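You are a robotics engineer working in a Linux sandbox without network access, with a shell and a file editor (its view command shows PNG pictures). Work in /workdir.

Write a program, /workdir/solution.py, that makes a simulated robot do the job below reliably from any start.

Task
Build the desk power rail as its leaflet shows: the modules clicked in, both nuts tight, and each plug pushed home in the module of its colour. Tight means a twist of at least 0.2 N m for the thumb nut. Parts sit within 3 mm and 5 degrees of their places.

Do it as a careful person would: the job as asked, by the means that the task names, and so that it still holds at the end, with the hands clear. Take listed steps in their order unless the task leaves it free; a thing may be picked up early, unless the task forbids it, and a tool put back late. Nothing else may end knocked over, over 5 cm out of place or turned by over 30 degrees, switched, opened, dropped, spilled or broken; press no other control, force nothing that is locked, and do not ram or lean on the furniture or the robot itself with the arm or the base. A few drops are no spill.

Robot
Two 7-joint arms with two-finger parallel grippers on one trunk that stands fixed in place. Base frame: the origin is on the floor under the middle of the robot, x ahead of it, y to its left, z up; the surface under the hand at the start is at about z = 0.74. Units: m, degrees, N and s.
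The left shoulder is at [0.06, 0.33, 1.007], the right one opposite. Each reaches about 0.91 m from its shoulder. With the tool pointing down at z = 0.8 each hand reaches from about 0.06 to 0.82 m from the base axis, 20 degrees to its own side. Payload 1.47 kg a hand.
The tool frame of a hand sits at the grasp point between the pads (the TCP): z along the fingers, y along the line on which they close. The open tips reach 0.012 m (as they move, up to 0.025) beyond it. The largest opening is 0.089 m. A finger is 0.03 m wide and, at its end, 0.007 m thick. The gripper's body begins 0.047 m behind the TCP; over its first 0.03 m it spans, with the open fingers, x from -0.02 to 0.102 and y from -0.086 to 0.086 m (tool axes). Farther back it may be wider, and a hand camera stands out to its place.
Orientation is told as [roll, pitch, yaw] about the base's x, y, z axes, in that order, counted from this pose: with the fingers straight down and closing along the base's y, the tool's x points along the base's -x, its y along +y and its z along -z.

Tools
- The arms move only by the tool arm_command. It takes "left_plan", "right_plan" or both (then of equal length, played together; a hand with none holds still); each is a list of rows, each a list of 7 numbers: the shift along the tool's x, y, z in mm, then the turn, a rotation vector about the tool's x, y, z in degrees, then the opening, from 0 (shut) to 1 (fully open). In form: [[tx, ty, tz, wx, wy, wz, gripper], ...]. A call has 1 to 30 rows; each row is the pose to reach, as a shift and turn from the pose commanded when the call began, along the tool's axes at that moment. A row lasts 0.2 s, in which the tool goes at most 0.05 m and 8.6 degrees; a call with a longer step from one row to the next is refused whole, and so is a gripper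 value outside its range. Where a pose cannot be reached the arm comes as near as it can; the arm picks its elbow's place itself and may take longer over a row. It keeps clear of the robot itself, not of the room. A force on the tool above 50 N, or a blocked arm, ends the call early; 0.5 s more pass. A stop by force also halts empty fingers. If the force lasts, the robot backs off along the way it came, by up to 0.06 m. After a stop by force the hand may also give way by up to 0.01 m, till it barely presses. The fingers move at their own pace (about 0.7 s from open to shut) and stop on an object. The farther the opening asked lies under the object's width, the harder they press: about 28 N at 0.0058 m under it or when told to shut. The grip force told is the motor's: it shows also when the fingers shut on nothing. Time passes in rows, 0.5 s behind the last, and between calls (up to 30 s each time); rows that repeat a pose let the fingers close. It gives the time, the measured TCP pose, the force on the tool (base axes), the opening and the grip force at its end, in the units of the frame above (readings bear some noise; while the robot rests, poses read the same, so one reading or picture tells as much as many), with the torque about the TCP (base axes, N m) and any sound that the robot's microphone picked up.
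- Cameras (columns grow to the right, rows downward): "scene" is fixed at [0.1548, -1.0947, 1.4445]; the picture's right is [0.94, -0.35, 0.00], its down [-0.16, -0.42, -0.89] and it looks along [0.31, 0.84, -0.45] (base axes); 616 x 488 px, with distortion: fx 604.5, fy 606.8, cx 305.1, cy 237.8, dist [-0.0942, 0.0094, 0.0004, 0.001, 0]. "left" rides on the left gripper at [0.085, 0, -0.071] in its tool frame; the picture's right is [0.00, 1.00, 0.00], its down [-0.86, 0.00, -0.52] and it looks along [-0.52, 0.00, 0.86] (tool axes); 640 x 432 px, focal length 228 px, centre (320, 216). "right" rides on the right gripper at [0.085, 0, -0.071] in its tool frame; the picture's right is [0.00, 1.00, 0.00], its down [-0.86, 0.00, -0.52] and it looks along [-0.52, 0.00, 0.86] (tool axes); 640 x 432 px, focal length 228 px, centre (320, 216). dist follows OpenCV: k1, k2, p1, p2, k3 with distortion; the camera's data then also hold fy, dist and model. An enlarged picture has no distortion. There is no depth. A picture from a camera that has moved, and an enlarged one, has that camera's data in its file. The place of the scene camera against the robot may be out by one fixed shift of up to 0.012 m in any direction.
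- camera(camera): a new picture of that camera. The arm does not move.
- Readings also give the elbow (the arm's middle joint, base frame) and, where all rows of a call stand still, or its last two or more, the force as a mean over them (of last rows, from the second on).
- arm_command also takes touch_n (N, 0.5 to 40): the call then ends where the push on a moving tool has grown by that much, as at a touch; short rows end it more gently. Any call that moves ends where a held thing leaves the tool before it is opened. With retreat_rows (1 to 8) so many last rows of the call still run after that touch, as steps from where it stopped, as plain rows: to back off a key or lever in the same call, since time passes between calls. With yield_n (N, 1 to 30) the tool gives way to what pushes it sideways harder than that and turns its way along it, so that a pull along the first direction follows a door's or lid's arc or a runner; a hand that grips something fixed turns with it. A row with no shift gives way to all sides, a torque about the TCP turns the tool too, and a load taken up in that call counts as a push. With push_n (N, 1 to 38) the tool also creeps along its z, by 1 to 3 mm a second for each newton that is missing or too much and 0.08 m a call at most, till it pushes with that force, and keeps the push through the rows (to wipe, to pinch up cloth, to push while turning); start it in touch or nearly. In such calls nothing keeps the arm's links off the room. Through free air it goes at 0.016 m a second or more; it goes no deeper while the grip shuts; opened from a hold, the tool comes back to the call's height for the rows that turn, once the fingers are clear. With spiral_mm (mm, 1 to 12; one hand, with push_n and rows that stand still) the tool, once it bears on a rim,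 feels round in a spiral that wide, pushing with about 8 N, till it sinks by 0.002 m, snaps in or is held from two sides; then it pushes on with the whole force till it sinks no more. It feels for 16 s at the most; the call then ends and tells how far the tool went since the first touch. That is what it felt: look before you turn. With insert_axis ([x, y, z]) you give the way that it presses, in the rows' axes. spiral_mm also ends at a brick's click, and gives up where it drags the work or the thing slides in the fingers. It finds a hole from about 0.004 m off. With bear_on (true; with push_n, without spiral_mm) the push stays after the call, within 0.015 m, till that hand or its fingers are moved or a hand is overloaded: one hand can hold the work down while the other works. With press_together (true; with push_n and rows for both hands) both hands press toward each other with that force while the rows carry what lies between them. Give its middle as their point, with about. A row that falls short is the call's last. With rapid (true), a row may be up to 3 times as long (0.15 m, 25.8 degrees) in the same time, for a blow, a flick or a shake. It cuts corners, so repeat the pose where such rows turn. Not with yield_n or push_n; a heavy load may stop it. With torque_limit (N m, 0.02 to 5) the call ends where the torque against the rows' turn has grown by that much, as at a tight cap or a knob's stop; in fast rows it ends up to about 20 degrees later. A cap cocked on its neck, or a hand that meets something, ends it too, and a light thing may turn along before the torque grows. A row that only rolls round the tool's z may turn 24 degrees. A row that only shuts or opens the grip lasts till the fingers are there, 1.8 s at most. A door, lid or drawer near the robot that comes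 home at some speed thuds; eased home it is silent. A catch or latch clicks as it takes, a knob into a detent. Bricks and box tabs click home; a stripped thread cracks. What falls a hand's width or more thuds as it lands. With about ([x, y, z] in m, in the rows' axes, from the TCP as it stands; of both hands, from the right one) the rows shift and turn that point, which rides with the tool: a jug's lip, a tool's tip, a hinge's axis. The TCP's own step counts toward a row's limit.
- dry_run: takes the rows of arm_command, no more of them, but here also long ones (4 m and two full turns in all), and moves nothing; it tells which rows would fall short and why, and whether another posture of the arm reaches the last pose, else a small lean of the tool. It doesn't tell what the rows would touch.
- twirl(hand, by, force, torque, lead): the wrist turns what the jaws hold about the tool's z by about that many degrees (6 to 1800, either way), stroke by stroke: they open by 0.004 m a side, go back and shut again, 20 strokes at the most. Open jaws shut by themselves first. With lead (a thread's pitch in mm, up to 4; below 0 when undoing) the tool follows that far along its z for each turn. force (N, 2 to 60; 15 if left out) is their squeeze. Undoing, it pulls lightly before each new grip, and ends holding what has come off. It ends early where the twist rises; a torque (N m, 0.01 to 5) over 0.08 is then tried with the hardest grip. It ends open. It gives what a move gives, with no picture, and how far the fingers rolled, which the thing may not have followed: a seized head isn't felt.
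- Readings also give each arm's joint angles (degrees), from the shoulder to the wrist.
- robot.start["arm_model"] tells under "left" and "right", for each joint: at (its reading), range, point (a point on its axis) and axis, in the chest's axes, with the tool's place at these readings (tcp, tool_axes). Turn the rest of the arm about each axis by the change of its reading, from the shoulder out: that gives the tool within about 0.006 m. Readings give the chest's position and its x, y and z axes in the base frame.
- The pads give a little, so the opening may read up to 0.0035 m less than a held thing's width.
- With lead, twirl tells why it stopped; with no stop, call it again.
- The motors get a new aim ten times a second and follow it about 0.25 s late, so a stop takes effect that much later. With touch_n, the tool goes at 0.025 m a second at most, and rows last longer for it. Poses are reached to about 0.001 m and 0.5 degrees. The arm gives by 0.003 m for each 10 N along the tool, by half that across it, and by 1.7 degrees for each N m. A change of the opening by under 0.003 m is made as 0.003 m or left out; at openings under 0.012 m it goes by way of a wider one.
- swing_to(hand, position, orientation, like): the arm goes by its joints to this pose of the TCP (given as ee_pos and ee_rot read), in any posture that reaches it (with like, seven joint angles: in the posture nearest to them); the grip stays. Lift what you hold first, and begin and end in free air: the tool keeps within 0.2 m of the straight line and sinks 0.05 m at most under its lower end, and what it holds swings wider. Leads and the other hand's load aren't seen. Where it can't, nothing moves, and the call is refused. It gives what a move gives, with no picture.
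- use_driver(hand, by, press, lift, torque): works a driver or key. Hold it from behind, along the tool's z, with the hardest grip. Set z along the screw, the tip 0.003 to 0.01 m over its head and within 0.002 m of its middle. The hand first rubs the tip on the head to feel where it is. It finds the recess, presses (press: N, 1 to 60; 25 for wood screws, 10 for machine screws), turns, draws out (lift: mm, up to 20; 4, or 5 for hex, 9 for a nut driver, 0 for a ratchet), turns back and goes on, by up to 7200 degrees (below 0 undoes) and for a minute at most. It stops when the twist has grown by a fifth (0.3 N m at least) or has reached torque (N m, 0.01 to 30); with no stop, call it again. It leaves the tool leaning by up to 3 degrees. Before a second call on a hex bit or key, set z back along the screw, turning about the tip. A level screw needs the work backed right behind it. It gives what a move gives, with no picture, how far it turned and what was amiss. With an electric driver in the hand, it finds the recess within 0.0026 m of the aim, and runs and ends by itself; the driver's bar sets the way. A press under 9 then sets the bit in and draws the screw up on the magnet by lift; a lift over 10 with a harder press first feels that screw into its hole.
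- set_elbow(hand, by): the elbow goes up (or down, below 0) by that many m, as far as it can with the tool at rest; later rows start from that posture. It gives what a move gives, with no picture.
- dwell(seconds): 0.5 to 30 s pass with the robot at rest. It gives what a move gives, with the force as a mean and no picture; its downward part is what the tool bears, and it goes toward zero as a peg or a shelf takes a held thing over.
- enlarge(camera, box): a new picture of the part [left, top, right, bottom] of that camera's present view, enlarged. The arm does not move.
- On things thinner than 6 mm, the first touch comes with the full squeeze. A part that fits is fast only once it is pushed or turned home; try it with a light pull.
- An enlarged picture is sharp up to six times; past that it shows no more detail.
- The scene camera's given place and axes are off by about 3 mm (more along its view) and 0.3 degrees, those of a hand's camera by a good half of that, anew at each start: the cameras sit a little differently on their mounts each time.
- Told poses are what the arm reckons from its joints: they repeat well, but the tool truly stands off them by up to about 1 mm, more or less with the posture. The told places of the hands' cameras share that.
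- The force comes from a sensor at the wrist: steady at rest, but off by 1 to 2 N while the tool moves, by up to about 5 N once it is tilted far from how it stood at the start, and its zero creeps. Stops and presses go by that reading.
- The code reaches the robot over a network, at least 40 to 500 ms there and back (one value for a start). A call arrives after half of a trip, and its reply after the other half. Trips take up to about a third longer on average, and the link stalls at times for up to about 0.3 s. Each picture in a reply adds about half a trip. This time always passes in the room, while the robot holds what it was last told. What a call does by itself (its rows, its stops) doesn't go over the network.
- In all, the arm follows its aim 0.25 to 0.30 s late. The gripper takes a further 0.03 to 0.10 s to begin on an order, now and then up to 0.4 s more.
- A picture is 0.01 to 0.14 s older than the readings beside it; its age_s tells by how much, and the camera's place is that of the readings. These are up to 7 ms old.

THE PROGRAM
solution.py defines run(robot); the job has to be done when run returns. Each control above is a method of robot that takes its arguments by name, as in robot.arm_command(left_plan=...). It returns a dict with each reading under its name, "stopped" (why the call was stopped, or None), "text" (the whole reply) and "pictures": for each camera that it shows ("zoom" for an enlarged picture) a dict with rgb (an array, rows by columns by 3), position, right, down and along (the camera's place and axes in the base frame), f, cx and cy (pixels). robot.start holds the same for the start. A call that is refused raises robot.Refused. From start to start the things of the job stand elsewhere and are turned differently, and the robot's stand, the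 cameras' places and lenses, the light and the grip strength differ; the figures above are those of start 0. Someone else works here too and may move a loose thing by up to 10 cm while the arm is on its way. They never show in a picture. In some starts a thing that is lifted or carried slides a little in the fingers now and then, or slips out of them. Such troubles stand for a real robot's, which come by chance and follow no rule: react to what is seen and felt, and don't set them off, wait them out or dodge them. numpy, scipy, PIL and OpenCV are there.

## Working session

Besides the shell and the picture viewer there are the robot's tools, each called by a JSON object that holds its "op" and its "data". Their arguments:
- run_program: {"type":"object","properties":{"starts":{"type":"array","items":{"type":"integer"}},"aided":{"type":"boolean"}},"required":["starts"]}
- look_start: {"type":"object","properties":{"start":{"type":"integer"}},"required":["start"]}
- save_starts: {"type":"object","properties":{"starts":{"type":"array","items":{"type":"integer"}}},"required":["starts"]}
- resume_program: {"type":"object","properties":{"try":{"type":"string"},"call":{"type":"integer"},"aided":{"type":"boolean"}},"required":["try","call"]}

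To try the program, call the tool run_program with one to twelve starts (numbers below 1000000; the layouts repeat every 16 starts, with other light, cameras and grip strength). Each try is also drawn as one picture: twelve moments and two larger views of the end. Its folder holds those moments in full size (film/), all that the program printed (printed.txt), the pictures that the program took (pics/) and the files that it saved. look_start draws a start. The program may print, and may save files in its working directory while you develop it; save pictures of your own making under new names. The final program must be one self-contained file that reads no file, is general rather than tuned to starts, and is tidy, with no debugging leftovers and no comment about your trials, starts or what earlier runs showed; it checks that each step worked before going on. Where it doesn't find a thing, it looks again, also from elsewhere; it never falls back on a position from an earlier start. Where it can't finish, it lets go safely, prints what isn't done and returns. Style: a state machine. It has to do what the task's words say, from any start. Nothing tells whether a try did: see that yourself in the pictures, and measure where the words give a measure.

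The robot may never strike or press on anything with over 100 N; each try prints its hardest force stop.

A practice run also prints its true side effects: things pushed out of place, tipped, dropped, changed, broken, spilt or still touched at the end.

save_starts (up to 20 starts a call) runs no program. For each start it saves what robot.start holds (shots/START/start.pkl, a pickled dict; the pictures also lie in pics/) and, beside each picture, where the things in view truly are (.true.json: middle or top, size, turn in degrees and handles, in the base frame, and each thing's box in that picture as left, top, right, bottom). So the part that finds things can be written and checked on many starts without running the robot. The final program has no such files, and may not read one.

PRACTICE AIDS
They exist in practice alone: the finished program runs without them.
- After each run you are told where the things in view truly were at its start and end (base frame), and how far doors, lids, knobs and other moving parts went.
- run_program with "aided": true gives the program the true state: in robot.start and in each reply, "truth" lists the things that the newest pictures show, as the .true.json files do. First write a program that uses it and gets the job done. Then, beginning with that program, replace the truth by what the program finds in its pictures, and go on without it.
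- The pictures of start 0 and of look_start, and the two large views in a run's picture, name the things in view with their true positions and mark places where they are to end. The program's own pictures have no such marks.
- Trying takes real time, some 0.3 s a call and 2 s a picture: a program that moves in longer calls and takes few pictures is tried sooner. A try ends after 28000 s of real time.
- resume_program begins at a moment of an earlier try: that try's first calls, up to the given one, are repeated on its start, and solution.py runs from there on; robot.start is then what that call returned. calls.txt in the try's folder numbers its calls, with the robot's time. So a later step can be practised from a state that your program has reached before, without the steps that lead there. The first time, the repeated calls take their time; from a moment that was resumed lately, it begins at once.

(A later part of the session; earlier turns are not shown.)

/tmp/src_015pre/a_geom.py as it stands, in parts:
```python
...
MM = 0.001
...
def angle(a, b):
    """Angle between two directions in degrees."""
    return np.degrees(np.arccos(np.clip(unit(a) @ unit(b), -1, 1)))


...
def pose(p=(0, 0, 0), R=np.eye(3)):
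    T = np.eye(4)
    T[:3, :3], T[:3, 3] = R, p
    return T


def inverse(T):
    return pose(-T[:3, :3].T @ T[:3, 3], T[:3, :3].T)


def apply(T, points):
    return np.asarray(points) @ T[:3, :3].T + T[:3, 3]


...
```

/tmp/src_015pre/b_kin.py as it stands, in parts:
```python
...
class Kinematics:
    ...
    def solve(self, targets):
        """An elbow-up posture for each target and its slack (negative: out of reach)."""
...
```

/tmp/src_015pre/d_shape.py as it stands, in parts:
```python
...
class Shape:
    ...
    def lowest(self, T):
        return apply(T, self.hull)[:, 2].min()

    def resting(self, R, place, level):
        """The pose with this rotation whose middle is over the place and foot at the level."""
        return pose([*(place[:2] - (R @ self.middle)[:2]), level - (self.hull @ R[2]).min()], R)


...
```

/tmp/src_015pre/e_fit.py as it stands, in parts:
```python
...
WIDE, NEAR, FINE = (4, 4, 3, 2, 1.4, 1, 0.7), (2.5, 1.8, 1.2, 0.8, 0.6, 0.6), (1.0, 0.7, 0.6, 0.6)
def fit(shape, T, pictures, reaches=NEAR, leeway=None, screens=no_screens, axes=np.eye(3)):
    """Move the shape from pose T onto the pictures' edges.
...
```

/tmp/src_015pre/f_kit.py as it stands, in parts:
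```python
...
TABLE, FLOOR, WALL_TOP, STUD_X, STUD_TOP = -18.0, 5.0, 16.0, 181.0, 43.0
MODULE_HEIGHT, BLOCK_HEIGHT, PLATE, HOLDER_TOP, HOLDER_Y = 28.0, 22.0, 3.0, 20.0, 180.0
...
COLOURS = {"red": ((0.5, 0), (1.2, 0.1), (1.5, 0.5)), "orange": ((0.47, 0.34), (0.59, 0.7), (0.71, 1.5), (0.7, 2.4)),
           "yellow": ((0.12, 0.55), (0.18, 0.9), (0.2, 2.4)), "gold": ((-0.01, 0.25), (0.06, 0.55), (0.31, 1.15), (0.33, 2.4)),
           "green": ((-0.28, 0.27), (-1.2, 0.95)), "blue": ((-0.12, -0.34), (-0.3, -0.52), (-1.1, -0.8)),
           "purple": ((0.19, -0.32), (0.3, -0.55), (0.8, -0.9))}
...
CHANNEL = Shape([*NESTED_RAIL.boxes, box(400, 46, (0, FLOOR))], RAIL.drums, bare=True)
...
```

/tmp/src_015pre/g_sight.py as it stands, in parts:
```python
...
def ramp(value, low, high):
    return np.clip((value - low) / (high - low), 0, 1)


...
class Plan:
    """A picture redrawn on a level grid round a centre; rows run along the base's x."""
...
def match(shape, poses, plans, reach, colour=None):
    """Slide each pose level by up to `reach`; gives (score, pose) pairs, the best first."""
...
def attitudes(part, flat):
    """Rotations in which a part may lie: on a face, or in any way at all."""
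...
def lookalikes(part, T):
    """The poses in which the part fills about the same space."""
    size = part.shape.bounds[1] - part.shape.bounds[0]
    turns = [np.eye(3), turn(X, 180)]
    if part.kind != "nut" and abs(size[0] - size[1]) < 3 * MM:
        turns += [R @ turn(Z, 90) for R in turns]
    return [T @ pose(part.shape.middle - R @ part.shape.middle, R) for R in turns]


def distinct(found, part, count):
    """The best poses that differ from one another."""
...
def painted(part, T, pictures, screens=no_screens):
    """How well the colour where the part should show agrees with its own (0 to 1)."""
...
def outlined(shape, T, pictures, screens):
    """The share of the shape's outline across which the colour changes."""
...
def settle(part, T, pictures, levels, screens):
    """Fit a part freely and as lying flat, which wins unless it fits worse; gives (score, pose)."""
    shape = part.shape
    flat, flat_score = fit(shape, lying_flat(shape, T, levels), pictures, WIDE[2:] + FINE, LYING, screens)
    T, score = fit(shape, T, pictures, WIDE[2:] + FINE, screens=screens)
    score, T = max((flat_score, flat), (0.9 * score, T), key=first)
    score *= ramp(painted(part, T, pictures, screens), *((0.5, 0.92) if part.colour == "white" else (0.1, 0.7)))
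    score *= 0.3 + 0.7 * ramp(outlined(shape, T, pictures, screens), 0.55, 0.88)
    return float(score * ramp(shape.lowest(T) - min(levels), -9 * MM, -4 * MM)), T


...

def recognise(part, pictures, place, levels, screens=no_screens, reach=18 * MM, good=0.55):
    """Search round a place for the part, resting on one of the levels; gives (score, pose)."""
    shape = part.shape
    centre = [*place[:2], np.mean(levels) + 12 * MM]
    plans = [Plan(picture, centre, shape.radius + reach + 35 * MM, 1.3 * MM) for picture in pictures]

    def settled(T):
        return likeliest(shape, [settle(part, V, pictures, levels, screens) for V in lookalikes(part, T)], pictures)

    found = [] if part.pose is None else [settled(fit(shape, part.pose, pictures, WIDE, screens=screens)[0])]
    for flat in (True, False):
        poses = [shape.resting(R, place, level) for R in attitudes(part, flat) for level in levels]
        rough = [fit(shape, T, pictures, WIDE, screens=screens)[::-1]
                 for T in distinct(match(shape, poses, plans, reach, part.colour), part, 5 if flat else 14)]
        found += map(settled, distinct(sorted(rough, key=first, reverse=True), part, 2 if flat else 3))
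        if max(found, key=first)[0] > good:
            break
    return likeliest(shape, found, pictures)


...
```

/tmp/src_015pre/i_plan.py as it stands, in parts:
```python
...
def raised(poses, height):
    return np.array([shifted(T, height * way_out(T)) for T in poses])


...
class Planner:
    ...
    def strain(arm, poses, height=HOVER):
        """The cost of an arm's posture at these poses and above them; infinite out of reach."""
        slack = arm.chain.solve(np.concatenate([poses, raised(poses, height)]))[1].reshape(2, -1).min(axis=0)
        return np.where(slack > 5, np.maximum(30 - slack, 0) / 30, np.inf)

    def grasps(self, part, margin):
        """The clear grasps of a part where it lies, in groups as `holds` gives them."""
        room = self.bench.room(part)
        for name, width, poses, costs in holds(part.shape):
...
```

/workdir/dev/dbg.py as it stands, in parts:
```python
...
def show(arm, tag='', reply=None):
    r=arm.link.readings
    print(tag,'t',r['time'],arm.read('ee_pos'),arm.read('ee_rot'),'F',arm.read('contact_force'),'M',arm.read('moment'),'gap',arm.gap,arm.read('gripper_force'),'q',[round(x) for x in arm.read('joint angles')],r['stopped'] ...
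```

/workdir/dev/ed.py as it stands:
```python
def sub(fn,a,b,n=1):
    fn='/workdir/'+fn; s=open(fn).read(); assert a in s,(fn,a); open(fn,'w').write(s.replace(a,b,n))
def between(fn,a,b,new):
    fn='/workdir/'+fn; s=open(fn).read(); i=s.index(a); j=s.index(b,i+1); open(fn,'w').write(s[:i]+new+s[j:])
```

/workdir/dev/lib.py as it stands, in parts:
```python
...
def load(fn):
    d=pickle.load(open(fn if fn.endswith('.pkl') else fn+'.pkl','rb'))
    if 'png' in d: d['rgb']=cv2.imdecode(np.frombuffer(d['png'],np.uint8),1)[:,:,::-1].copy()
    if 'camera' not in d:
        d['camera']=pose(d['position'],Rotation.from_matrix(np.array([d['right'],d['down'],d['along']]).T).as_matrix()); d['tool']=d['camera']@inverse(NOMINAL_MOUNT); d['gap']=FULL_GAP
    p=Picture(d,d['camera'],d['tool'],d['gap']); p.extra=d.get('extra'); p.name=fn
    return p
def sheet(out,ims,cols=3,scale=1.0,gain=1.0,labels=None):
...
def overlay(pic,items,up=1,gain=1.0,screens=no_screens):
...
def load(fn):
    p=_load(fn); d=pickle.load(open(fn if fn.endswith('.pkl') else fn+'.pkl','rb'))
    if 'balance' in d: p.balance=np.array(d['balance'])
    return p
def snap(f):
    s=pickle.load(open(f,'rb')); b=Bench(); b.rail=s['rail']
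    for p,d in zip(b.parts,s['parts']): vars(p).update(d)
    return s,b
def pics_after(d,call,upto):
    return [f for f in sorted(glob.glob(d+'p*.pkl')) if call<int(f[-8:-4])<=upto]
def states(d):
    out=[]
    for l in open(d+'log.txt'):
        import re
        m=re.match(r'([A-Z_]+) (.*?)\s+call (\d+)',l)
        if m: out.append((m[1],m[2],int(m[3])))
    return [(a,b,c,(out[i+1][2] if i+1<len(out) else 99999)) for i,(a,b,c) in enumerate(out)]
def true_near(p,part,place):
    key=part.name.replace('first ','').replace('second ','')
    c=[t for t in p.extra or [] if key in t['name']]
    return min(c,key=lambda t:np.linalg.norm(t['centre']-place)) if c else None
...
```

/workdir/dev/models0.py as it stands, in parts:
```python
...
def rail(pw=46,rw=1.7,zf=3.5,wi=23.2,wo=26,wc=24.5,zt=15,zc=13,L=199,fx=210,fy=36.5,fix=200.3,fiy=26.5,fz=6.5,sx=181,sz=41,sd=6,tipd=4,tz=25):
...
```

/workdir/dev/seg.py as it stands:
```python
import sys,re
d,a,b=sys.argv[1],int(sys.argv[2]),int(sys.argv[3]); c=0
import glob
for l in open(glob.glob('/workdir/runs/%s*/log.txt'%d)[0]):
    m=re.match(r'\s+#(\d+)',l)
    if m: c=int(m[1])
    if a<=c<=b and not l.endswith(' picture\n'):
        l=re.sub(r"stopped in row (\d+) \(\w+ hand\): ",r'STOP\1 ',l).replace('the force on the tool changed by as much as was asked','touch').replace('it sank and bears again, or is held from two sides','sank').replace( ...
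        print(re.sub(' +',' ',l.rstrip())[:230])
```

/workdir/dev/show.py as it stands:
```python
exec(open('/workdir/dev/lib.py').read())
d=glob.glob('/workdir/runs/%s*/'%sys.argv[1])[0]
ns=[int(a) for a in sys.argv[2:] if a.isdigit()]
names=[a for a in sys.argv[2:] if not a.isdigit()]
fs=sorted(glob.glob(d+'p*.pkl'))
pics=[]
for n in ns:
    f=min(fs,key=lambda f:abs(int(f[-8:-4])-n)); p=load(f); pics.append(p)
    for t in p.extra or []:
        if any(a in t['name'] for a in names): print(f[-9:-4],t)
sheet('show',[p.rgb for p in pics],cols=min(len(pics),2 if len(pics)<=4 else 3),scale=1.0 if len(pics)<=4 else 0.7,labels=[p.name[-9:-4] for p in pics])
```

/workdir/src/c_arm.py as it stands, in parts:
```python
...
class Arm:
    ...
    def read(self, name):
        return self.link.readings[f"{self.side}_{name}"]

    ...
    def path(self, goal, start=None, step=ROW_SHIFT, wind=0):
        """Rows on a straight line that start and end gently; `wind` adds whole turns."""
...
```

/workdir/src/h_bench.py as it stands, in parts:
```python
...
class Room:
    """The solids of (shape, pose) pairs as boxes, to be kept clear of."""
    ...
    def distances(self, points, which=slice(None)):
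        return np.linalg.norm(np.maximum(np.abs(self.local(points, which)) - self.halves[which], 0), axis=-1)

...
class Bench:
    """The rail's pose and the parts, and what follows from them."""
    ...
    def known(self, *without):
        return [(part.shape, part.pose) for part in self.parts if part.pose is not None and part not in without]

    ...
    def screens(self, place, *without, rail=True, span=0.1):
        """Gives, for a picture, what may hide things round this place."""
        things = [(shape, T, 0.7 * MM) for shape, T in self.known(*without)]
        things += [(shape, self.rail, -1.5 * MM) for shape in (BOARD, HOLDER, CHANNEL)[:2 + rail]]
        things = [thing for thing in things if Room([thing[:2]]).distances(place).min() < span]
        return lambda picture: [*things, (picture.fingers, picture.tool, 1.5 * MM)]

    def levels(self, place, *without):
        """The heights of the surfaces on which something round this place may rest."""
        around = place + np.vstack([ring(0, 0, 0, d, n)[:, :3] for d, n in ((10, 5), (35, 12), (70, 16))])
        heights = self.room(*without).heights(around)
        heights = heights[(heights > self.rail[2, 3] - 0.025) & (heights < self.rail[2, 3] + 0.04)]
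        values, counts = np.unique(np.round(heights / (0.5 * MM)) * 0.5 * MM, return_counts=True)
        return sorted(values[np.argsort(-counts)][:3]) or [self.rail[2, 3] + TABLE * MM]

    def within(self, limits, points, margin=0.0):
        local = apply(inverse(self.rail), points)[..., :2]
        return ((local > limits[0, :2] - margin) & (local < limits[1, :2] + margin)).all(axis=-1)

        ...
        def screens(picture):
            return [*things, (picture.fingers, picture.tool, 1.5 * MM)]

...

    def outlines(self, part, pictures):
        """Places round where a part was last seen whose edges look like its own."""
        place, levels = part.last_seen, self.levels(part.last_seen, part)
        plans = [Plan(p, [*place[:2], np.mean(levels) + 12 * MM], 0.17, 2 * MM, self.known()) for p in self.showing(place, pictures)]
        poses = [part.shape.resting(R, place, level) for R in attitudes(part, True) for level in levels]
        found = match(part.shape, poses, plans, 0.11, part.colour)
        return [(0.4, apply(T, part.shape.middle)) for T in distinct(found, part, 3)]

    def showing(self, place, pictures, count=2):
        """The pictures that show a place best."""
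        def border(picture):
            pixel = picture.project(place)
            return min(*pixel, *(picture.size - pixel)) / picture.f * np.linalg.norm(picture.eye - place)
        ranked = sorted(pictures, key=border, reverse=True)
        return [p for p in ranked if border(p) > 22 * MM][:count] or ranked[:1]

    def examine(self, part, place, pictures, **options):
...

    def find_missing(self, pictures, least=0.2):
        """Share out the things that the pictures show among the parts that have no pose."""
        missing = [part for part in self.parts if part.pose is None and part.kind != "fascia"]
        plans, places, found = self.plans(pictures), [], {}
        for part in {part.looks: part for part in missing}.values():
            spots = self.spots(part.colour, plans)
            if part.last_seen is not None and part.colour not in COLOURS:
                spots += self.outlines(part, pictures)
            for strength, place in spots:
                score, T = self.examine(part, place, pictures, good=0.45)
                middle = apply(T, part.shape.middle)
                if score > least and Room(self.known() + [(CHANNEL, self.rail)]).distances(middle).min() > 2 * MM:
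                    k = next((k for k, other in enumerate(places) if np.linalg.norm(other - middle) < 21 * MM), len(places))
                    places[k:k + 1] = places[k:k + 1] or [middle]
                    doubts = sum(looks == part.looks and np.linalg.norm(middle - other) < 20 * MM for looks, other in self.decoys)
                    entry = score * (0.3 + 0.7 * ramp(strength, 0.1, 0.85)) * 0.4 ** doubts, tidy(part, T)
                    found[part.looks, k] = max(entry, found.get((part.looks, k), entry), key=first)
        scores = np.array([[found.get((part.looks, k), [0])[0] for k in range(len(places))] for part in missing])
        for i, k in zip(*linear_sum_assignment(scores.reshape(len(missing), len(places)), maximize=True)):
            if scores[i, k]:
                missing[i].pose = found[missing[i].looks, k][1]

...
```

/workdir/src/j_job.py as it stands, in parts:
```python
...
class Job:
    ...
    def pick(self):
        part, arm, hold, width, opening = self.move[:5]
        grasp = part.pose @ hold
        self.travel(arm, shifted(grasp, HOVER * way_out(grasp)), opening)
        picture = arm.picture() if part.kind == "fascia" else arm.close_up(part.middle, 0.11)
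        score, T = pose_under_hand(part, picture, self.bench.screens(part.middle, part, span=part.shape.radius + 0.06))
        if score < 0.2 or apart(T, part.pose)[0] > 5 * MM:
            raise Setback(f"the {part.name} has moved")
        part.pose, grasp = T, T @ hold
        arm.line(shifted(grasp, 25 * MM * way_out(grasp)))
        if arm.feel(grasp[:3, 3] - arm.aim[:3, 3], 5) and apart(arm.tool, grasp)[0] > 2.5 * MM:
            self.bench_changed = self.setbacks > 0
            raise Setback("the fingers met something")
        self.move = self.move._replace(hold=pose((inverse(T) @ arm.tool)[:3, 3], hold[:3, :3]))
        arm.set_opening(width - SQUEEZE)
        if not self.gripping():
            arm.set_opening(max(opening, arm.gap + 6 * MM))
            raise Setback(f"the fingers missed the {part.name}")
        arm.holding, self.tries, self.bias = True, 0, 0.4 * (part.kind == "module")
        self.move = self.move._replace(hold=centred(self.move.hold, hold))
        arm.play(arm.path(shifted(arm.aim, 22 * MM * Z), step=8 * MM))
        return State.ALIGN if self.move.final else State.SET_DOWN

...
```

```bash
cd /workdir && sed -i 's/self.tries, self.bias = True, 0, 0.4 \* (part.kind/self.tries, self.bias = True, 0, 0.5 * (part.kind/' src/j_job.py && grep -n "0.5 \* (part.kind" src/j_job.py; python3 dev/seg.py 014_start38 436 452 | cut -c1-260; python3 dev/seg.py 014_start44 40 54 | cut -c1-260; grep -h "reach" runs/014_start38/calls.txt | head -3
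```

```text
332:        arm.holding, self.tries, self.bias = True, 0, 0.5 * (part.kind == "module")
 held_pose 0.82 shift(tool) [ 0.2 -0. 0.5] r[-0.1 -0.4 0.1]
 #437 t978 r arm7 {T: 3} [ 375.3 -401.7 771. ] [0.0,44.8,-120.1] F [0.0,0.3,1.1] gap 45.1 J [-29,7,-7,153,67,51,-154] ['STOP7 touch']
 #438 t979 r arm1 [ 376.8 -402.3 771. ] [0.0,44.9,-120.1] F [0.7,0.3,0.0] gap 57.2 J [-29,8,-7,153,67,51,-154]
 #439 t981 r arm6 [ 375.5 -402.7 815.8] [0.0,44.8,-120.2] F [0.7,0.4,0.0] gap 57.2 J [-29,-2,-8,155,59,54,-145]
CHOOSE video module call 439 t981 real 1666
LOCATE video module call 439 t981 real 1666
 #440 t985 r arm16 [ 359.9 -419.2 1000.4] [0.0,0.2,180.0] F [0.7,0.3,0.2] gap 57.2 J [-44,-36,22,141,14,73,-30]
 #441 t992 l arm30 [ 243.6 -208.3 911.8] [4.4,39.3,142.0] F [-0.7,0.9,-0.5] gap 88.9 J [-32,-30,108,132,26,6,22] ['left hand out of reach,approached as far as the arm can: row 20 (row 20: the arm would meet the other arm; short by
 !!SETBACK LOCATE video module a pose was out of reach
RECOVER video module call 441 t992 real 1679
 #442 t993 l arm6 [ 243.6 -208.5 913.7] [4.4,39.3,142.0] F [-0.6,1.1,-0.6] gap 88.9 J [-32,-30,108,132,26,7,22] ['left hand out of reach,approached as far as the arm can: row 2 (row 2: the arm would meet the other arm; short by 0.
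CHOOSE video module call 442 t993 real 1681
LOCATE video module call 442 t993 real 1681
 #443 t994 l arm6 [ 243.7 -208.5 913.6] [4.4,39.3,142.0] F [-0.6,1.0,-0.6] gap 88.9 J [-32,-30,108,132,26,7,22] ['left hand out of reach,approached as far as the arm can: row 1 (row 1: the arm would meet the other arm; short by 0.
 #444 t995 l arm3 [ 243.7 -208.5 913.6] [4.4,39.3,142.0] F [-0.6,1.0,-0.5] gap 88.9 J [-32,-30,108,132,26,7,22] ['left hand out of reach,approached as far as the arm can: row 1 (row 1: the arm would meet the other arm; short by 0.
 #445 t999 l swi0 [ 360.1 421. 1000.2] [-0.1,0.3,180.0] F [-0.5,0.9,-0.5] gap 88.9 J [-17,-32,0,141,0,71,-17]
 #446 t1004 l arm30 [ 244.4 -209.9 915.1] [4.4,39.1,142.2] F [-1.0,1.0,-0.7] gap 88.9 J [-32,-29,108,132,24,7,24] ['left hand out of reach,approached as far as the arm can: row 20 (row 20: the arm would meet the other arm; short b
 !!SETBACK LOCATE video module a pose was out of reach
RECOVER video module call 446 t1004 real 1694
 #447 t1006 l arm6 [ 245.2 -209. 915. ] [4.5,39.2,142.2] F [-0.7,1.0,-0.7] gap 88.9 J [-32,-29,108,132,24,7,24] ['left hand out of reach,approached as far as the arm can: row 1 (row 1: the arm would meet the other arm; short by 0.
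CHOOSE video module call 447 t1006 real 1696
LOCATE video module call 447 t1006 real 1696
 #448 t1007 l arm6 [ 245.2 -209. 915. ] [4.5,39.2,142.2] F [-0.6,1.2,-0.6] gap 88.9 J [-32,-29,108,132,24,7,24] ['left hand out of reach,approached as far as the arm can: row 1 (row 1: the arm would meet the other arm; short by 0.
 #449 t1008 l arm3 [ 245.2 -209. 915. ] [4.5,39.2,142.2] F [-0.6,1.1,-0.7] gap 88.9 J [-32,-29,108,132,24,7,24] ['left hand out of reach,approached as far as the arm can: row 1 (row 1: the arm would meet the other arm; short by 0.
 #450 t1011 l swi0 [360.5 420.5 999.8] [0.0,0.1,179.9] F [-0.5,0.9,-0.6] gap 88.9 J [-16,-32,0,141,0,71,-17]
 #451 t1012 l arm1 [360.7 420.3 999.9] [-0.1,0.1,179.9] F [-0.7,0.6,-0.6] gap 88.9 J [-17,-32,0,141,0,71,-17]
 #452 t1015 r arm11 [ 349.3 -358.3 862.8] [0.1,15.2,-135.1] F [0.8,0.2,-0.2] gap 57.2 J [-23,-34,12,167,30,41,-79]
 #41 t118 l arm9 [391.7 181.2 875.2] [0.0,15.1,-135.0] F [0.0,0.0,-0.2] gap 88.8 J [-16,-22,48,151,2,40,73]
 examine switch module 0.52 [436.2 307.1 765.7] tilt 26
 located [436.2 307.1 765.7] tilt 26 head 120 False
PLAN switch module call 42 t118 real 280
 move switch module right final w45 lean 26>0 goal [531. 153.2 763. ] r[ -0. -0. -90.1]
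PICK switch module call 42 t118 real 286
 #43 t127 l arm13 [ 359.9 420. 1000.1] [0.0,0.2,180.0] F [0.1,-0.2,-0.1] gap 88.8 J [-13,-33,-3,141,-2,71,-15]
 #44 t132 r arm24 [413.1 299.5 827.2] [21.9,-13.7,-60.0] F [-0.1,0.1,0.0] gap 58.8 J [-91,-59,142,66,10,52,-58]
 fit pick 0.69 moved [ 0.6 -0.2 0.2] 0.4 deg
 #46 t135 r arm4 [419.7 303.4 808.5] [22.1,-13.2,-60.2] F [0.0,0.2,0.0] gap 58.8 J [-92,-62,143,64,11,50,-58]
 #47 t137 r arm6 {T: 5} [427. 308.3 785.4] [22.1,-13.2,-60.2] F [0.0,0.1,0.1] gap 58.8 J [-94,-66,143,61,12,50,-58]
 #48 t139 r arm1 [426.9 308.3 785.8] [22.1,-13.2,-60.2] F [-0.1,0.2,0.3] gap 44.9 J [-94,-66,143,61,12,50,-58]
 #49 t141 r arm5 [426.3 308.4 807.7] [22.1,-13.2,-60.2] F [0.0,0.0,-0.4] gap 44.9 J [-94,-64,142,61,12,52,-59]
ALIGN switch module call 49 t141 real 313
 #50 t143 r arm30 [426.5 308.3 842.5] [22.1,-13.2,-60.2] F [0.0,0.1,-0.4] gap 44.9 J [-94,-61,141,60,12,55,-60] ['right hand out of reach,approached as far as the arm can: row 5 (row 5: the arm would meet the other arm; short by 0
 !!SETBACK ALIGN switch module a pose was out of reach
RECOVER switch module call 50 t143 real 318
 #51 t144 r arm5 [426.4 308.3 842.1] [22.1,-13.2,-60.2] F [0.1,0.1,-0.3] gap 44.9 J [-94,-61,141,60,12,55,-60] ['right hand out of reach,approached as far as the arm can: row 1 (row 1: the arm would meet the other arm; short by 0.
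 held_pose 0.72 shift(tool) [ 0.1 -0. 0.6] r[-0.1 -0.3 0.1]
SET_DOWN switch module call 52 t144 real 322
 #53 t146 r arm7 [424.7 306.3 840.5] [21.1,-12.8,-60.4] F [0.0,0.2,-0.4] gap 44.9 J [-94,-61,142,60,12,56,-60] ['right hand out of reach,approached as far as the arm can: row 2 (row 2: the arm would meet the other arm; short by 0.
 !!SETBACK SET_DOWN switch module a pose was out of reach
RECOVER switch module call 53 t146 real 325
 #54 t147 r arm5 [424.7 306.4 840.6] [21.1,-12.8,-60.4] F [-0.1,0.2,-0.4] gap 44.9 J [-94,-61,142,60,12,56,-60] ['right hand out of reach,approached as far as the arm can: row 1 (row 1: the arm would meet the other arm; short by 0
```

```bash
cd /workdir && cat > /tmp/e5.py <<'EOF'
exec(open('/workdir/dev/ed.py').read())
sub('src/i_plan.py','''        slack = arm.chain.solve(np.concatenate([poses, raised(poses, height)]))[1].reshape(2, -1).min(axis=0)
''','''        slack = arm.chain.solve(np.concatenate([poses, raised(poses, height)]))[1].reshape(2, -1).min(axis=0)
        parked = np.linspace(arm.chain.shoulder, arm.home[:3, 3], 6)[:, :2] * [1, -1]
        hand = np.array([poses[:, :2, 3] - back * poses[:, :2, 2] for back in (0, 0.25)])
        elbow_room = np.linalg.norm(hand[:, :, None] - parked, axis=-1).min(axis=(0, 2))
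        slack = np.minimum(slack, (elbow_room - 0.17) / (4 * MM))
''')
sub('src/i_plan.py','infinite out of reach."""','infinite out of reach or by the other arm."""')
EOF
python3 /tmp/e5.py; python3 - <<'EOF'
import glob,pickle
for d in sorted(glob.glob('/workdir/shots/*/start.pkl'),key=lambda s:int(s.split('/')[-2]))[:16]:
    import json,os
    fs=glob.glob(os.path.dirname(d)+'/pics/*scene.true.json')
    t=json.load(open(fs[0])); t=t if isinstance(t,list) else t.get('things',t)
    c=[x for x in t if x['name']=='red charger']
    print(d.split('/')[-2], [round(c[0]['centre'][0]-0.18,3),round(c[0]['centre'][1]-0.3,3)] if c else None, end='; ')
EOF
python3 dev/show.py 014_start43 807 809 "usb stick" ; cp view/show.png view/show_a.png; python3 dev/show.py 014_start47 785 787 "video stick"
```

```text
0 [0.53, 0.065]; 1 [0.53, -0.085]; 2 [0.53, 0.015]; 3 [0.53, 0.065]; 4 [0.53, -0.035]; 5 [0.53, 0.115]; 6 [0.53, -0.085]; 7 [0.53, 0.115]; 8 [0.53, 0.115]; 9 [0.53, -0.035]; 10 [0.58, 0.015]; 11 [0.53, 0.065]; 12 [0.53, 0.015]; 13 [0.53, -0.035]; 14 [0.53, 0.015]; 15 [0.53, 0.065]; 
```

View /workdir/view/show_a.png

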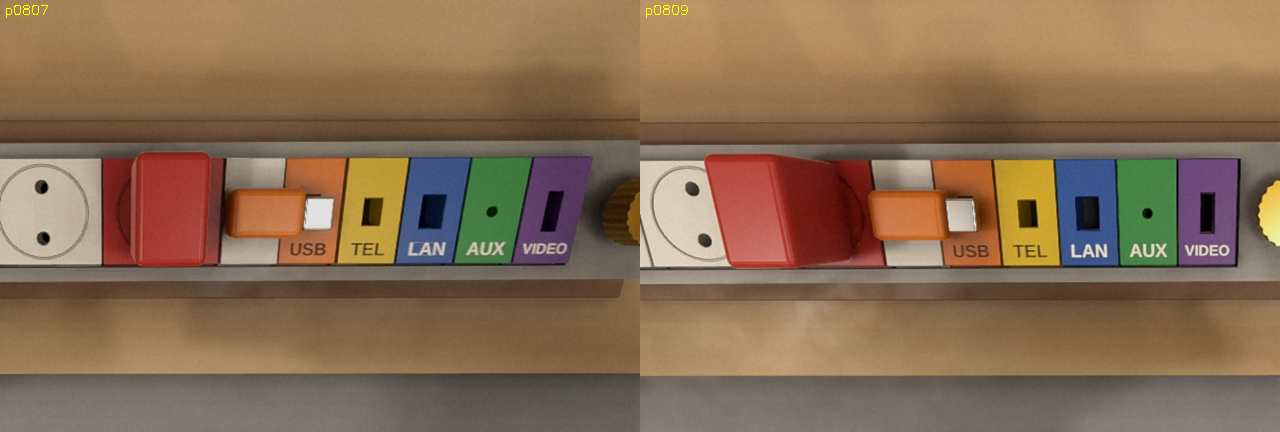

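View /workdir/view/show.png

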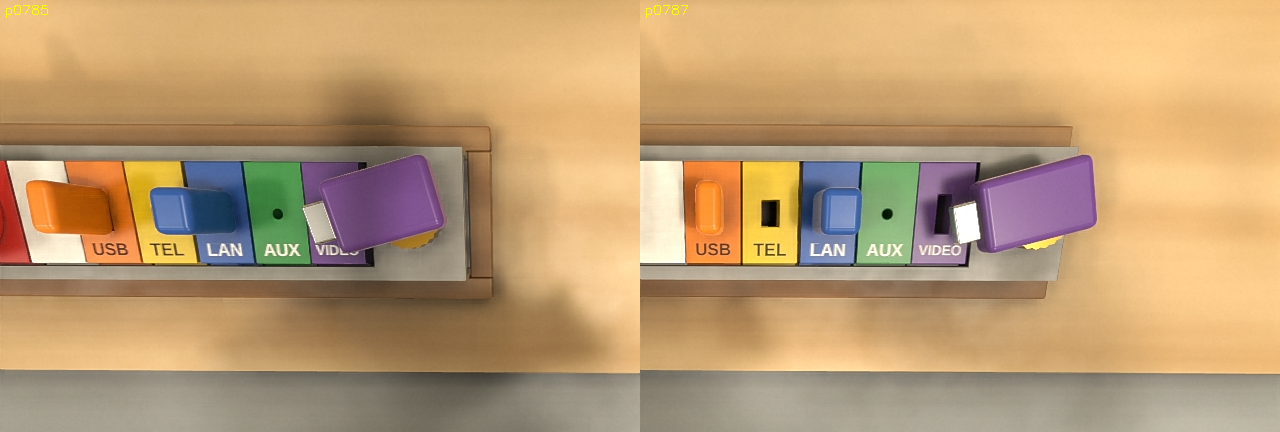

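```bash
cd /workdir && cat > /tmp/e6.py <<'EOF'
exec(open('/workdir/dev/ed.py').read())
H='src/h_bench.py'
between(H,'    def outlines(self','    def showing(self','''    def outlines(self, part, pictures, place, levels, reach, hidden=()):
        """(Strength, place) pairs within reach of a place where the edges look like the part's."""
        plans = [Plan(p, [*place[:2], np.mean(levels) + 12 * MM], 0.17, 2 * MM, hidden) for p in self.showing(place, pictures)]
        poses = [part.shape.resting(R, place, level) for R in attitudes(part, True) for level in levels]
        found = match(part.shape, poses, plans, reach, part.colour)
        return [(0.4, apply(T, part.shape.middle)) for T in distinct(found, part, 3)]

    def strays(self, part, pictures):
        """Where a lost part may be that its colour does not give away: near where it was, or on the built rail."""
        place, spots = part.last_seen, []
        if part.colour not in COLOURS:
            spots += self.outlines(part, pictures, place, self.levels(place, part), 0.11, self.known())
        if self.parts[0].placed and self.within(CHANNEL.bounds, place, 0.07):
            top = apply(self.rail, [apply(inverse(self.rail), place)[0], 0, (FLOOR + MODULE_HEIGHT) * MM])
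            spots += self.outlines(part, pictures, top, [top[2]], np.abs(self.rail[:2, :2]) @ [0.09, 0.025])
        return spots

''')
sub(H,'''            if part.last_seen is not None and part.colour not in COLOURS:
                spots += self.outlines(part, pictures)
''','''            if part.last_seen is not None:
                spots += self.strays(part, pictures)
''')
EOF
python3 /tmp/e6.py; cat > dev/t44.py <<'EOF'
# re-run the search of SURVEY states: t44.py RUN CALL...
exec(open('/workdir/dev/lib.py').read())
d=glob.glob('/workdir/runs/%s*/'%sys.argv[1])[0]
ex=Bench.examine
def tr(self,part,place,pics,**k):
    r=ex(self,part,place,pics,**k); print('   examine',part.name,(place/MM).round(),'%.2f'%r[0],(apply(r[1],part.shape.middle)/MM).round(),'tilt %.0f'%angle(r[1][:3,2],Z),'levels',np.round(np.array(self.levels(place,part))/MM-758)); return r
Bench.examine=tr
for st,name,a,e in states(d):
    if st!='SURVEY' or str(a) not in sys.argv[2:]: continue
    s,b=snap(d+'s%04d_SURVEY.pkl'%a); pics=[load(f) for f in pics_after(d,a,e)]
    miss=[p for p in b.parts if p.pose is None]; t0=time.time(); b.find_missing(pics)
    for p in miss:
        ts=[true_near(q,p,p.last_seen) for q in pics]; t=[x for x in ts if x][0]
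        print(a,p.name,'found',None if p.pose is None else (p.middle/MM).round(),'true',t['centre'],t['tilt'],'%.1fs'%(time.time()-t0))
        if p.pose is not None:
            close=[load(f) for f in sorted(glob.glob(d+'p*.pkl')) if int(f[-8:-4])<=int(sys.argv[2])][-2:]
            sc,T=b.examine(p,p.middle,close); sheet('show',[overlay(q,[(p.shape,T)],screens=b.screens(p.middle,p)) for q in close],2)
EOF
export OMP_NUM_THREADS=1 OPENBLAS_NUM_THREADS=1; python3 dev/t44.py 014_start43 809 826 843; cp view/show.png view/show_a.png;  python3 dev/t44.py 014_start47 787 805 822
```

```text
   examine usb stick [530.  18. 794.] 0.50 [530.  33. 783.] tilt 0 levels [ 6. 32.]
   examine usb stick [530.   4. 794.] 0.44 [530.  19. 798.] tilt 82 levels [ 6. 32.]
   examine usb stick [530.  28. 794.] 0.50 [530.  33. 783.] tilt 0 levels [ 4.  6. 32.]
   examine video stick [ 534. -113.  796.] 0.53 [ 532. -106.  814.] tilt 83 levels [-0.  7. 30.]
   examine video stick [528. -87. 796.] 0.52 [ 533. -106.  807.] tilt 88 levels [ 7. 30. 32.]
   examine video stick [536. -87. 796.] 0.51 [ 533. -106.  807.] tilt 88 levels [ 7. 30. 32.]Traceback (most recent call last):
  File "/workdir/dev/t44.py", line 13, in <module>
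    ts=[true_near(q,p,p.last_seen) for q in pics]; t=[x for x in ts if x][0]
                                                     ~~~~~~~~~~~~~~~~~~~~^^^
IndexError: list index out of range
Traceback (most recent call last):
  File "/workdir/dev/t44.py", line 13, in <module>
    ts=[true_near(q,p,p.last_seen) for q in pics]; t=[x for x in ts if x][0]
                                                     ~~~~~~~~~~~~~~~~~~~~^^^
IndexError: list index out of range
```

```bash
cd /workdir && python3 - <<'EOF'
import pickle
for f in ('014_start43/p0807','014_start43/p0809','014_start43/p0817','014_start47/p0787','014_start47/p0785'):
    try:
        d=pickle.load(open('/workdir/runs/%s.pkl'%f,'rb')); print(f,[ (t['name'],t['centre'],t['tilt']) for t in d['extra'] or [] if 'stick' in t['name']], len(d['extra'] or []))
    except Exception as e: print(e)
EOF
ls runs/014_start43 | grep -v "^[ps]0" ; tail -30 runs/014_start43/printed.txt | cut -c1-200
```

```text
014_start43/p0807 [] 16
014_start43/p0809 [] 16
014_start43/p0817 [] 16
014_start47/p0787 [] 16
014_start47/p0785 [] 16
calls.txt
film
film.png
log.txt
pics
printed.txt
solution.py
Not done (could not take up the leaflet's next step: the usb stick is not to be seen): usb stick, network tester, video stick.
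```

```bash
cd /workdir && cat > /tmp/e7.py <<'EOF'
exec(open('/workdir/dev/ed.py').read())
G='src/g_sight.py'
sub(G,'''    return float(score * ramp(shape.lowest(T) - min(levels), -9 * MM, -4 * MM)), T
''','''    buried = Room([thing[:2] for thing in screens(pictures[0])]).distances(apply(T, shape.middle)).min() < 1 * MM
    return float(score * ramp(shape.lowest(T) - min(levels), -9 * MM, -4 * MM) * (not buried)), T
''')
sub(G,'levels, screens=no_screens, reach=18','levels, screens, reach=18')
sub('dev/t44.py',"ts=[true_near(q,p,p.last_seen) for q in pics]; t=[x for x in ts if x][0]","t=dict(centre=0,tilt=0)")
EOF
python3 /tmp/e7.py; export OMP_NUM_THREADS=1 OPENBLAS_NUM_THREADS=1; python3 dev/t44.py 014_start43 809 826 843; cp view/show.png view/show_a.png;  python3 dev/t44.py 014_start47 787 805 822; python3 -c "
import cv2,numpy as np
cv2.imwrite('/workdir/view/show.png',np.vstack([cv2.imread('/workdir/view/show_a.png'),cv2.imread('/workdir/view/show.png')]))"
```

```text
   examine usb stick [530.  18. 794.] 0.44 [530.  19. 798.] tilt 82 levels [ 6. 32.]
   examine usb stick [530.   4. 794.] 0.44 [530.  19. 798.] tilt 82 levels [ 6. 32.]
   examine usb stick [530.  28. 794.] 0.44 [530.  29. 799.] tilt 72 levels [ 4.  6. 32.]
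809 usb stick found [530.  29. 799.] true 0 0 6.5s
   examine usb stick [530.  29. 799.] 0.61 [530.  20. 795.] tilt 90 levels [ 6. 26. 32.]
   examine usb stick [530.  18. 794.] 0.52 [530.  20. 797.] tilt 100 levels [ 6. 32.]
   examine usb stick [530.  28. 794.] 0.48 [530.  20. 797.] tilt 95 levels [ 4.  6. 32.]
   examine usb stick [530.   4. 794.] 0.52 [530.  20. 797.] tilt 100 levels [ 6. 32.]
826 usb stick found [530.  20. 797.] true 0 0 1.6s
   examine usb stick [530.  20. 797.] 0.61 [530.  20. 795.] tilt 90 levels [ 6. 32.]
   examine usb stick [530.  20. 794.] 0.45 [530.  20. 797.] tilt 88 levels [ 6. 32.]
   examine usb stick [530.  28. 794.] 0.55 [530.  21. 791.] tilt 53 levels [ 4.  6. 32.]
   examine usb stick [532.   4. 794.] 0.45 [530.  20. 797.] tilt 88 levels [ 6. 29. 32.]
843 usb stick found [530.  20. 797.] true 0 0 7.4s
   examine usb stick [530.  20. 797.] 0.61 [530.  20. 795.] tilt 90 levels [ 6. 32.]
   examine video stick [ 534. -113.  796.] 0.53 [ 532. -106.  814.] tilt 83 levels [-0.  7. 30.]
   examine video stick [528. -87. 796.] 0.52 [ 533. -106.  807.] tilt 88 levels [ 7. 30. 32.]
   examine video stick [536. -87. 796.] 0.51 [ 533. -106.  807.] tilt 88 levels [ 7. 30. 32.]
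787 video stick found [ 532. -106.  814.] true 0 0 8.2s
   examine video stick [ 532. -106.  814.] 0.49 [ 535. -114.  811.] tilt 79 levels [ 7. 30. 32.]
   examine video stick [ 534. -113.  796.] 0.52 [ 533. -106.  807.] tilt 77 levels [-0.  7. 30.]
   examine video stick [528. -87. 796.] 0.55 [ 533. -106.  807.] tilt 88 levels [ 7. 30. 32.]
   examine video stick [536. -87. 796.] 0.55 [ 533. -106.  807.] tilt 88 levels [ 7. 30. 32.]
805 video stick found [ 533. -106.  807.] true 0 0 8.0s
   examine video stick [ 533. -106.  807.] 0.49 [ 535. -114.  811.] tilt 79 levels [ 7. 30. 32.]
   examine video stick [ 534. -113.  796.] 0.57 [ 533. -106.  808.] tilt 91 levels [-0.  7. 30.]
   examine video stick [536. -87. 796.] 0.54 [ 532. -106.  806.] tilt 98 levels [ 7. 30. 32.]
   examine video stick [528. -85. 796.] 0.20 [526. -88. 793.] tilt 90 levels [ 7. 30. 32.]
822 video stick found [ 533. -106.  808.] true 0 0 5.8s
   examine video stick [ 533. -106.  808.] 0.50 [ 535. -114.  811.] tilt 79 levels [ 7. 30. 32.]
```

View /workdir/view/show.png

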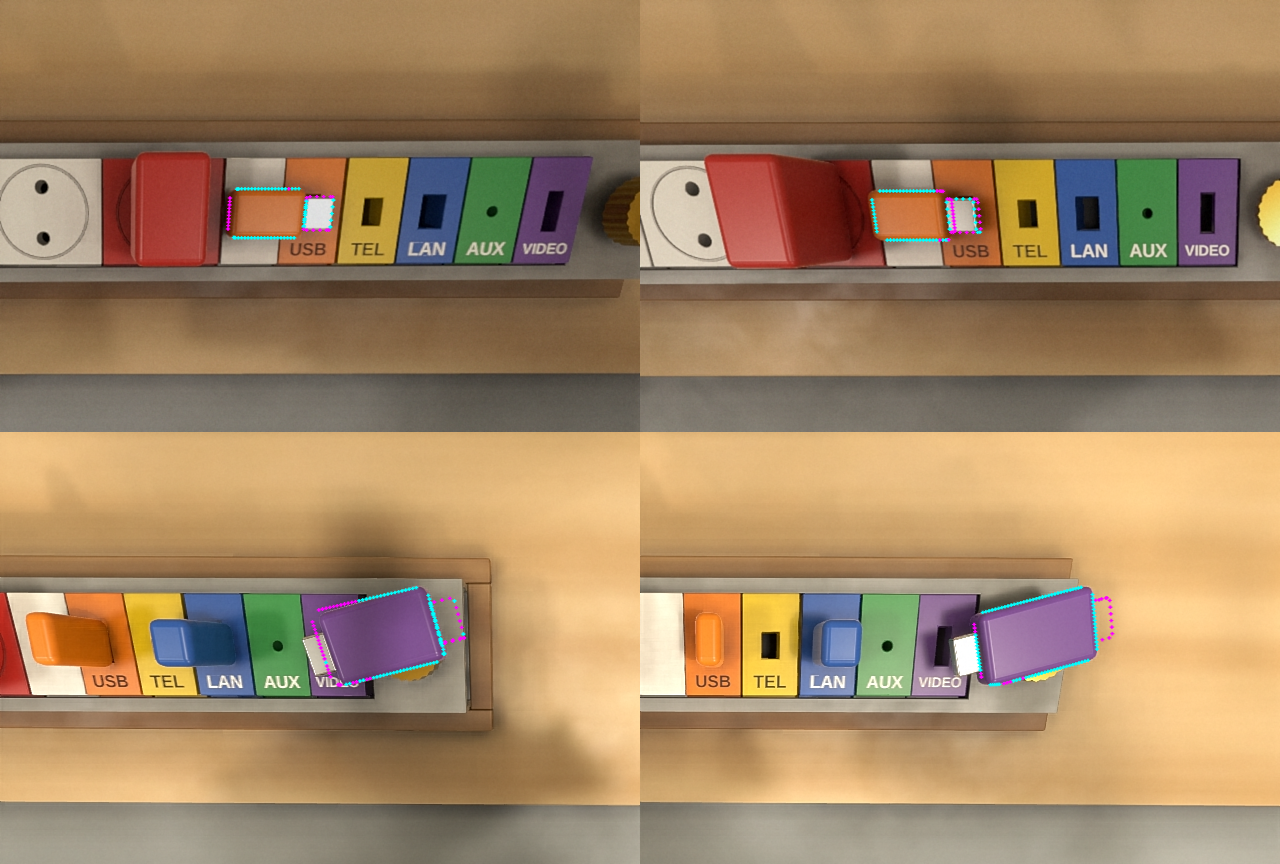

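```bash
cd /workdir && cat > /tmp/e8.py <<'EOF'
exec(open('/workdir/dev/ed.py').read())
G='src/g_sight.py'
sub(G,'''    return [T @ pose(part.shape.middle - R @ part.shape.middle, R) for R in turns]
''','''    pivot = part.shape.boxes[0].mean(axis=0) if part.kind == "plug" else part.shape.middle
    return [T @ pose(pivot - R @ pivot, R) for R in turns]
''')
EOF
python3 /tmp/e8.py; export OMP_NUM_THREADS=1 OPENBLAS_NUM_THREADS=1; python3 dev/t44.py 014_start43 809 826; cp view/show.png view/show_a.png;  python3 dev/t44.py 014_start47 787 805; python3 -c "
import cv2,numpy as np
cv2.imwrite('/workdir/view/show.png',np.vstack([cv2.imread('/workdir/view/show_a.png'),cv2.imread('/workdir/view/show.png')]))"
```

```text
   examine usb stick [530.  18. 794.] 0.44 [530.  19. 798.] tilt 82 levels [ 6. 32.]
   examine usb stick [530.   4. 794.] 0.44 [530.  19. 798.] tilt 82 levels [ 6. 32.]
   examine usb stick [530.  28. 794.] 0.44 [530.  29. 799.] tilt 72 levels [ 4.  6. 32.]
809 usb stick found [530.  29. 799.] true 0 0 6.6s
   examine usb stick [530.  29. 799.] 0.61 [530.  20. 795.] tilt 90 levels [ 6. 26. 32.]
   examine usb stick [530.  18. 794.] 0.52 [530.  20. 797.] tilt 100 levels [ 6. 32.]
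   examine usb stick [530.  28. 794.] 0.48 [530.  20. 797.] tilt 95 levels [ 4.  6. 32.]
   examine usb stick [530.   4. 794.] 0.52 [530.  20. 797.] tilt 100 levels [ 6. 32.]
826 usb stick found [530.  20. 797.] true 0 0 1.5s
   examine usb stick [530.  20. 797.] 0.61 [530.  20. 795.] tilt 90 levels [ 6. 32.]
   examine video stick [ 534. -113.  796.] 0.53 [ 532. -106.  814.] tilt 83 levels [-0.  7. 30.]
   examine video stick [528. -87. 796.] 0.52 [ 533. -106.  807.] tilt 88 levels [ 7. 30. 32.]
   examine video stick [536. -87. 796.] 0.51 [ 533. -106.  807.] tilt 88 levels [ 7. 30. 32.]
787 video stick found [ 532. -106.  814.] true 0 0 8.1s
   examine video stick [ 532. -106.  814.] 0.49 [ 535. -114.  811.] tilt 79 levels [ 7. 30. 32.]
   examine video stick [ 534. -113.  796.] 0.52 [ 533. -106.  807.] tilt 77 levels [-0.  7. 30.]
   examine video stick [528. -87. 796.] 0.48 [ 535. -113.  805.] tilt 104 levels [ 7. 30. 32.]
   examine video stick [536. -87. 796.] 0.55 [ 533. -106.  807.] tilt 88 levels [ 7. 30. 32.]
805 video stick found [ 533. -106.  807.] true 0 0 6.1s
   examine video stick [ 533. -106.  807.] 0.49 [ 535. -114.  810.] tilt 85 levels [ 7. 30. 32.]
```

View /workdir/view/show.png

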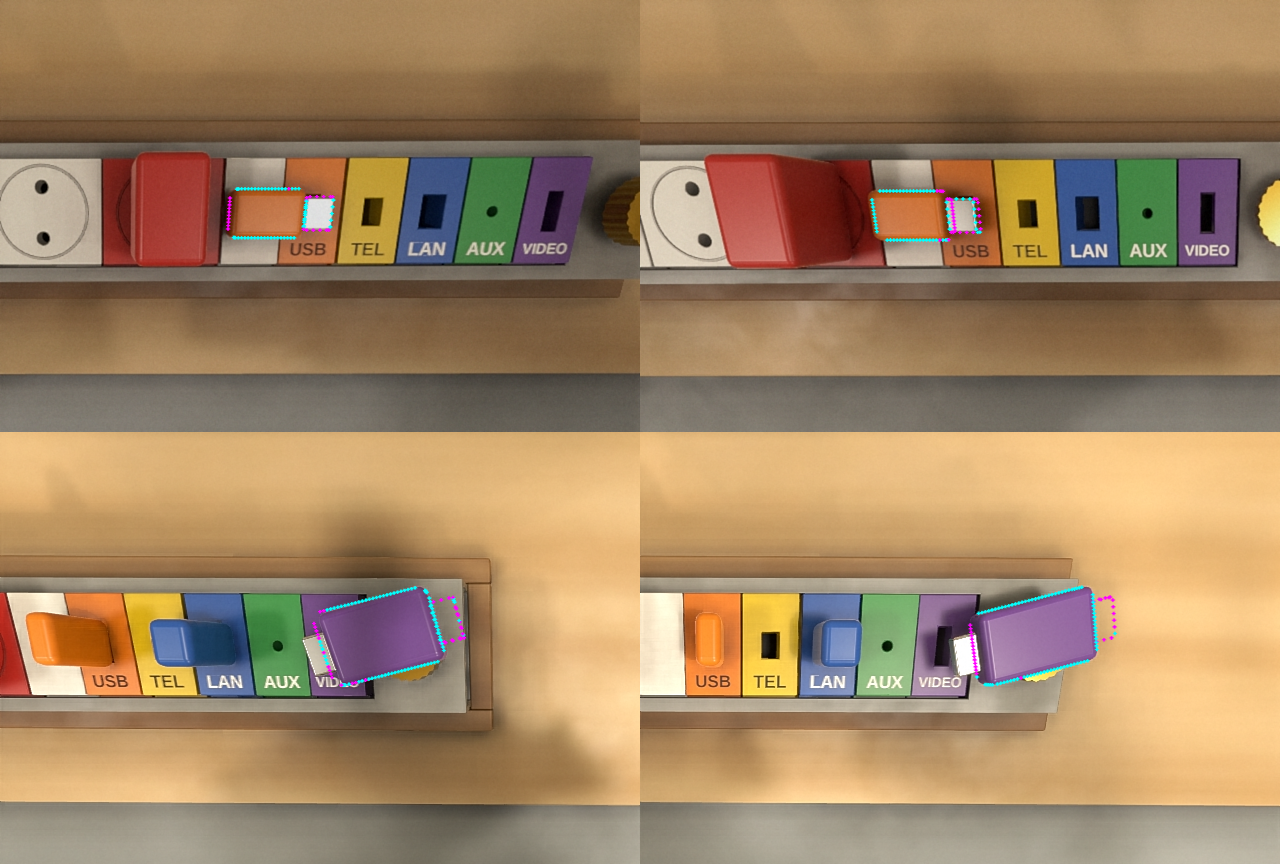

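```bash
cd /workdir && cat > dev/t45.py <<'EOF'
exec(open('/workdir/dev/lib.py').read())
d='/workdir/runs/014_start47/'
s,b=snap(d+'s0787_SURVEY.pkl'); pics=[load(d+'p0785'),load(d+'p0787')]; part=b.parts[-1]
_s=settle; allr=[]
def settle(part,T,pictures,levels,screens):
    r=_s(part,T,pictures,levels,screens); V=r[1]
    print('%.2f'%r[0],'raw %.2f'%fit(part.shape,V,pictures,FINE[-1:],screens=screens)[1],(apply(V,part.shape.middle)/MM).round(),'z',V[:3,2].round(2),'x',V[:3,0].round(2),'paint %.2f outl %.2f'%(painted(part,V,pictures,screens),outlined(part.shape,V,pictures,screens))); allr.append(r); return r
place=np.array([0.533,-0.106,0.807])
sc,T=b.examine(part,place,pics)
good=max([r for r in allr if r[1][1,2]<0],key=first)
sheet('show',[overlay(q,[(part.shape,good[1])],screens=b.screens(place,part),up=2)[200:660,400:1100] for q in pics],2)
EOF
export OMP_NUM_THREADS=1 OPENBLAS_NUM_THREADS=1; python3 dev/t45.py
```

```text
0.35 raw 0.35 [534. -89. 793.] z [-1.  0.  0.] x [-0. -0. -1.] paint 0.72 outl 0.88
0.31 raw 0.39 [526. -89. 793.] z [ 1. -0.  0.] x [ 0.  0. -1.] paint 0.71 outl 0.79
0.42 raw 0.43 [ 532. -104.  812.] z [ 0. -0.  1.] x [-0.26  0.97  0.  ] paint 1.00 outl 0.86
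0.32 raw 0.35 [ 533. -104.  822.] z [-0.03  0.04 -1.  ] x [-0.25  0.97  0.05] paint 1.00 outl 0.92
0.00 raw 0.75 [ 535. -118.  792.] z [ 0.08 -0.28  0.96] x [-0.24  0.92  0.3 ] paint 0.00 outl 0.90
0.00 raw 0.47 [ 536. -121.  800.] z [-0.08  0.28 -0.96] x [-0.24  0.93  0.29] paint 0.00 outl 0.85
0.50 raw 0.55 [ 535. -114.  811.] z [-0.23  0.95  0.19] x [-0.08  0.18 -0.98] paint 1.00 outl 0.88
0.46 raw 0.52 [ 533. -106.  812.] z [ 0.24 -0.96 -0.16] x [-0.07  0.15 -0.99] paint 1.00 outl 0.95
0.46 raw 0.52 [ 532. -107.  808.] z [ 0.26 -0.97 -0.01] x [ 0.01 -0.01  1.  ] paint 1.00 outl 0.94
0.44 raw 0.52 [ 534. -113.  809.] z [-0.24  0.94 -0.22] x [-0.06  0.21  0.98] paint 1.00 outl 0.85
```

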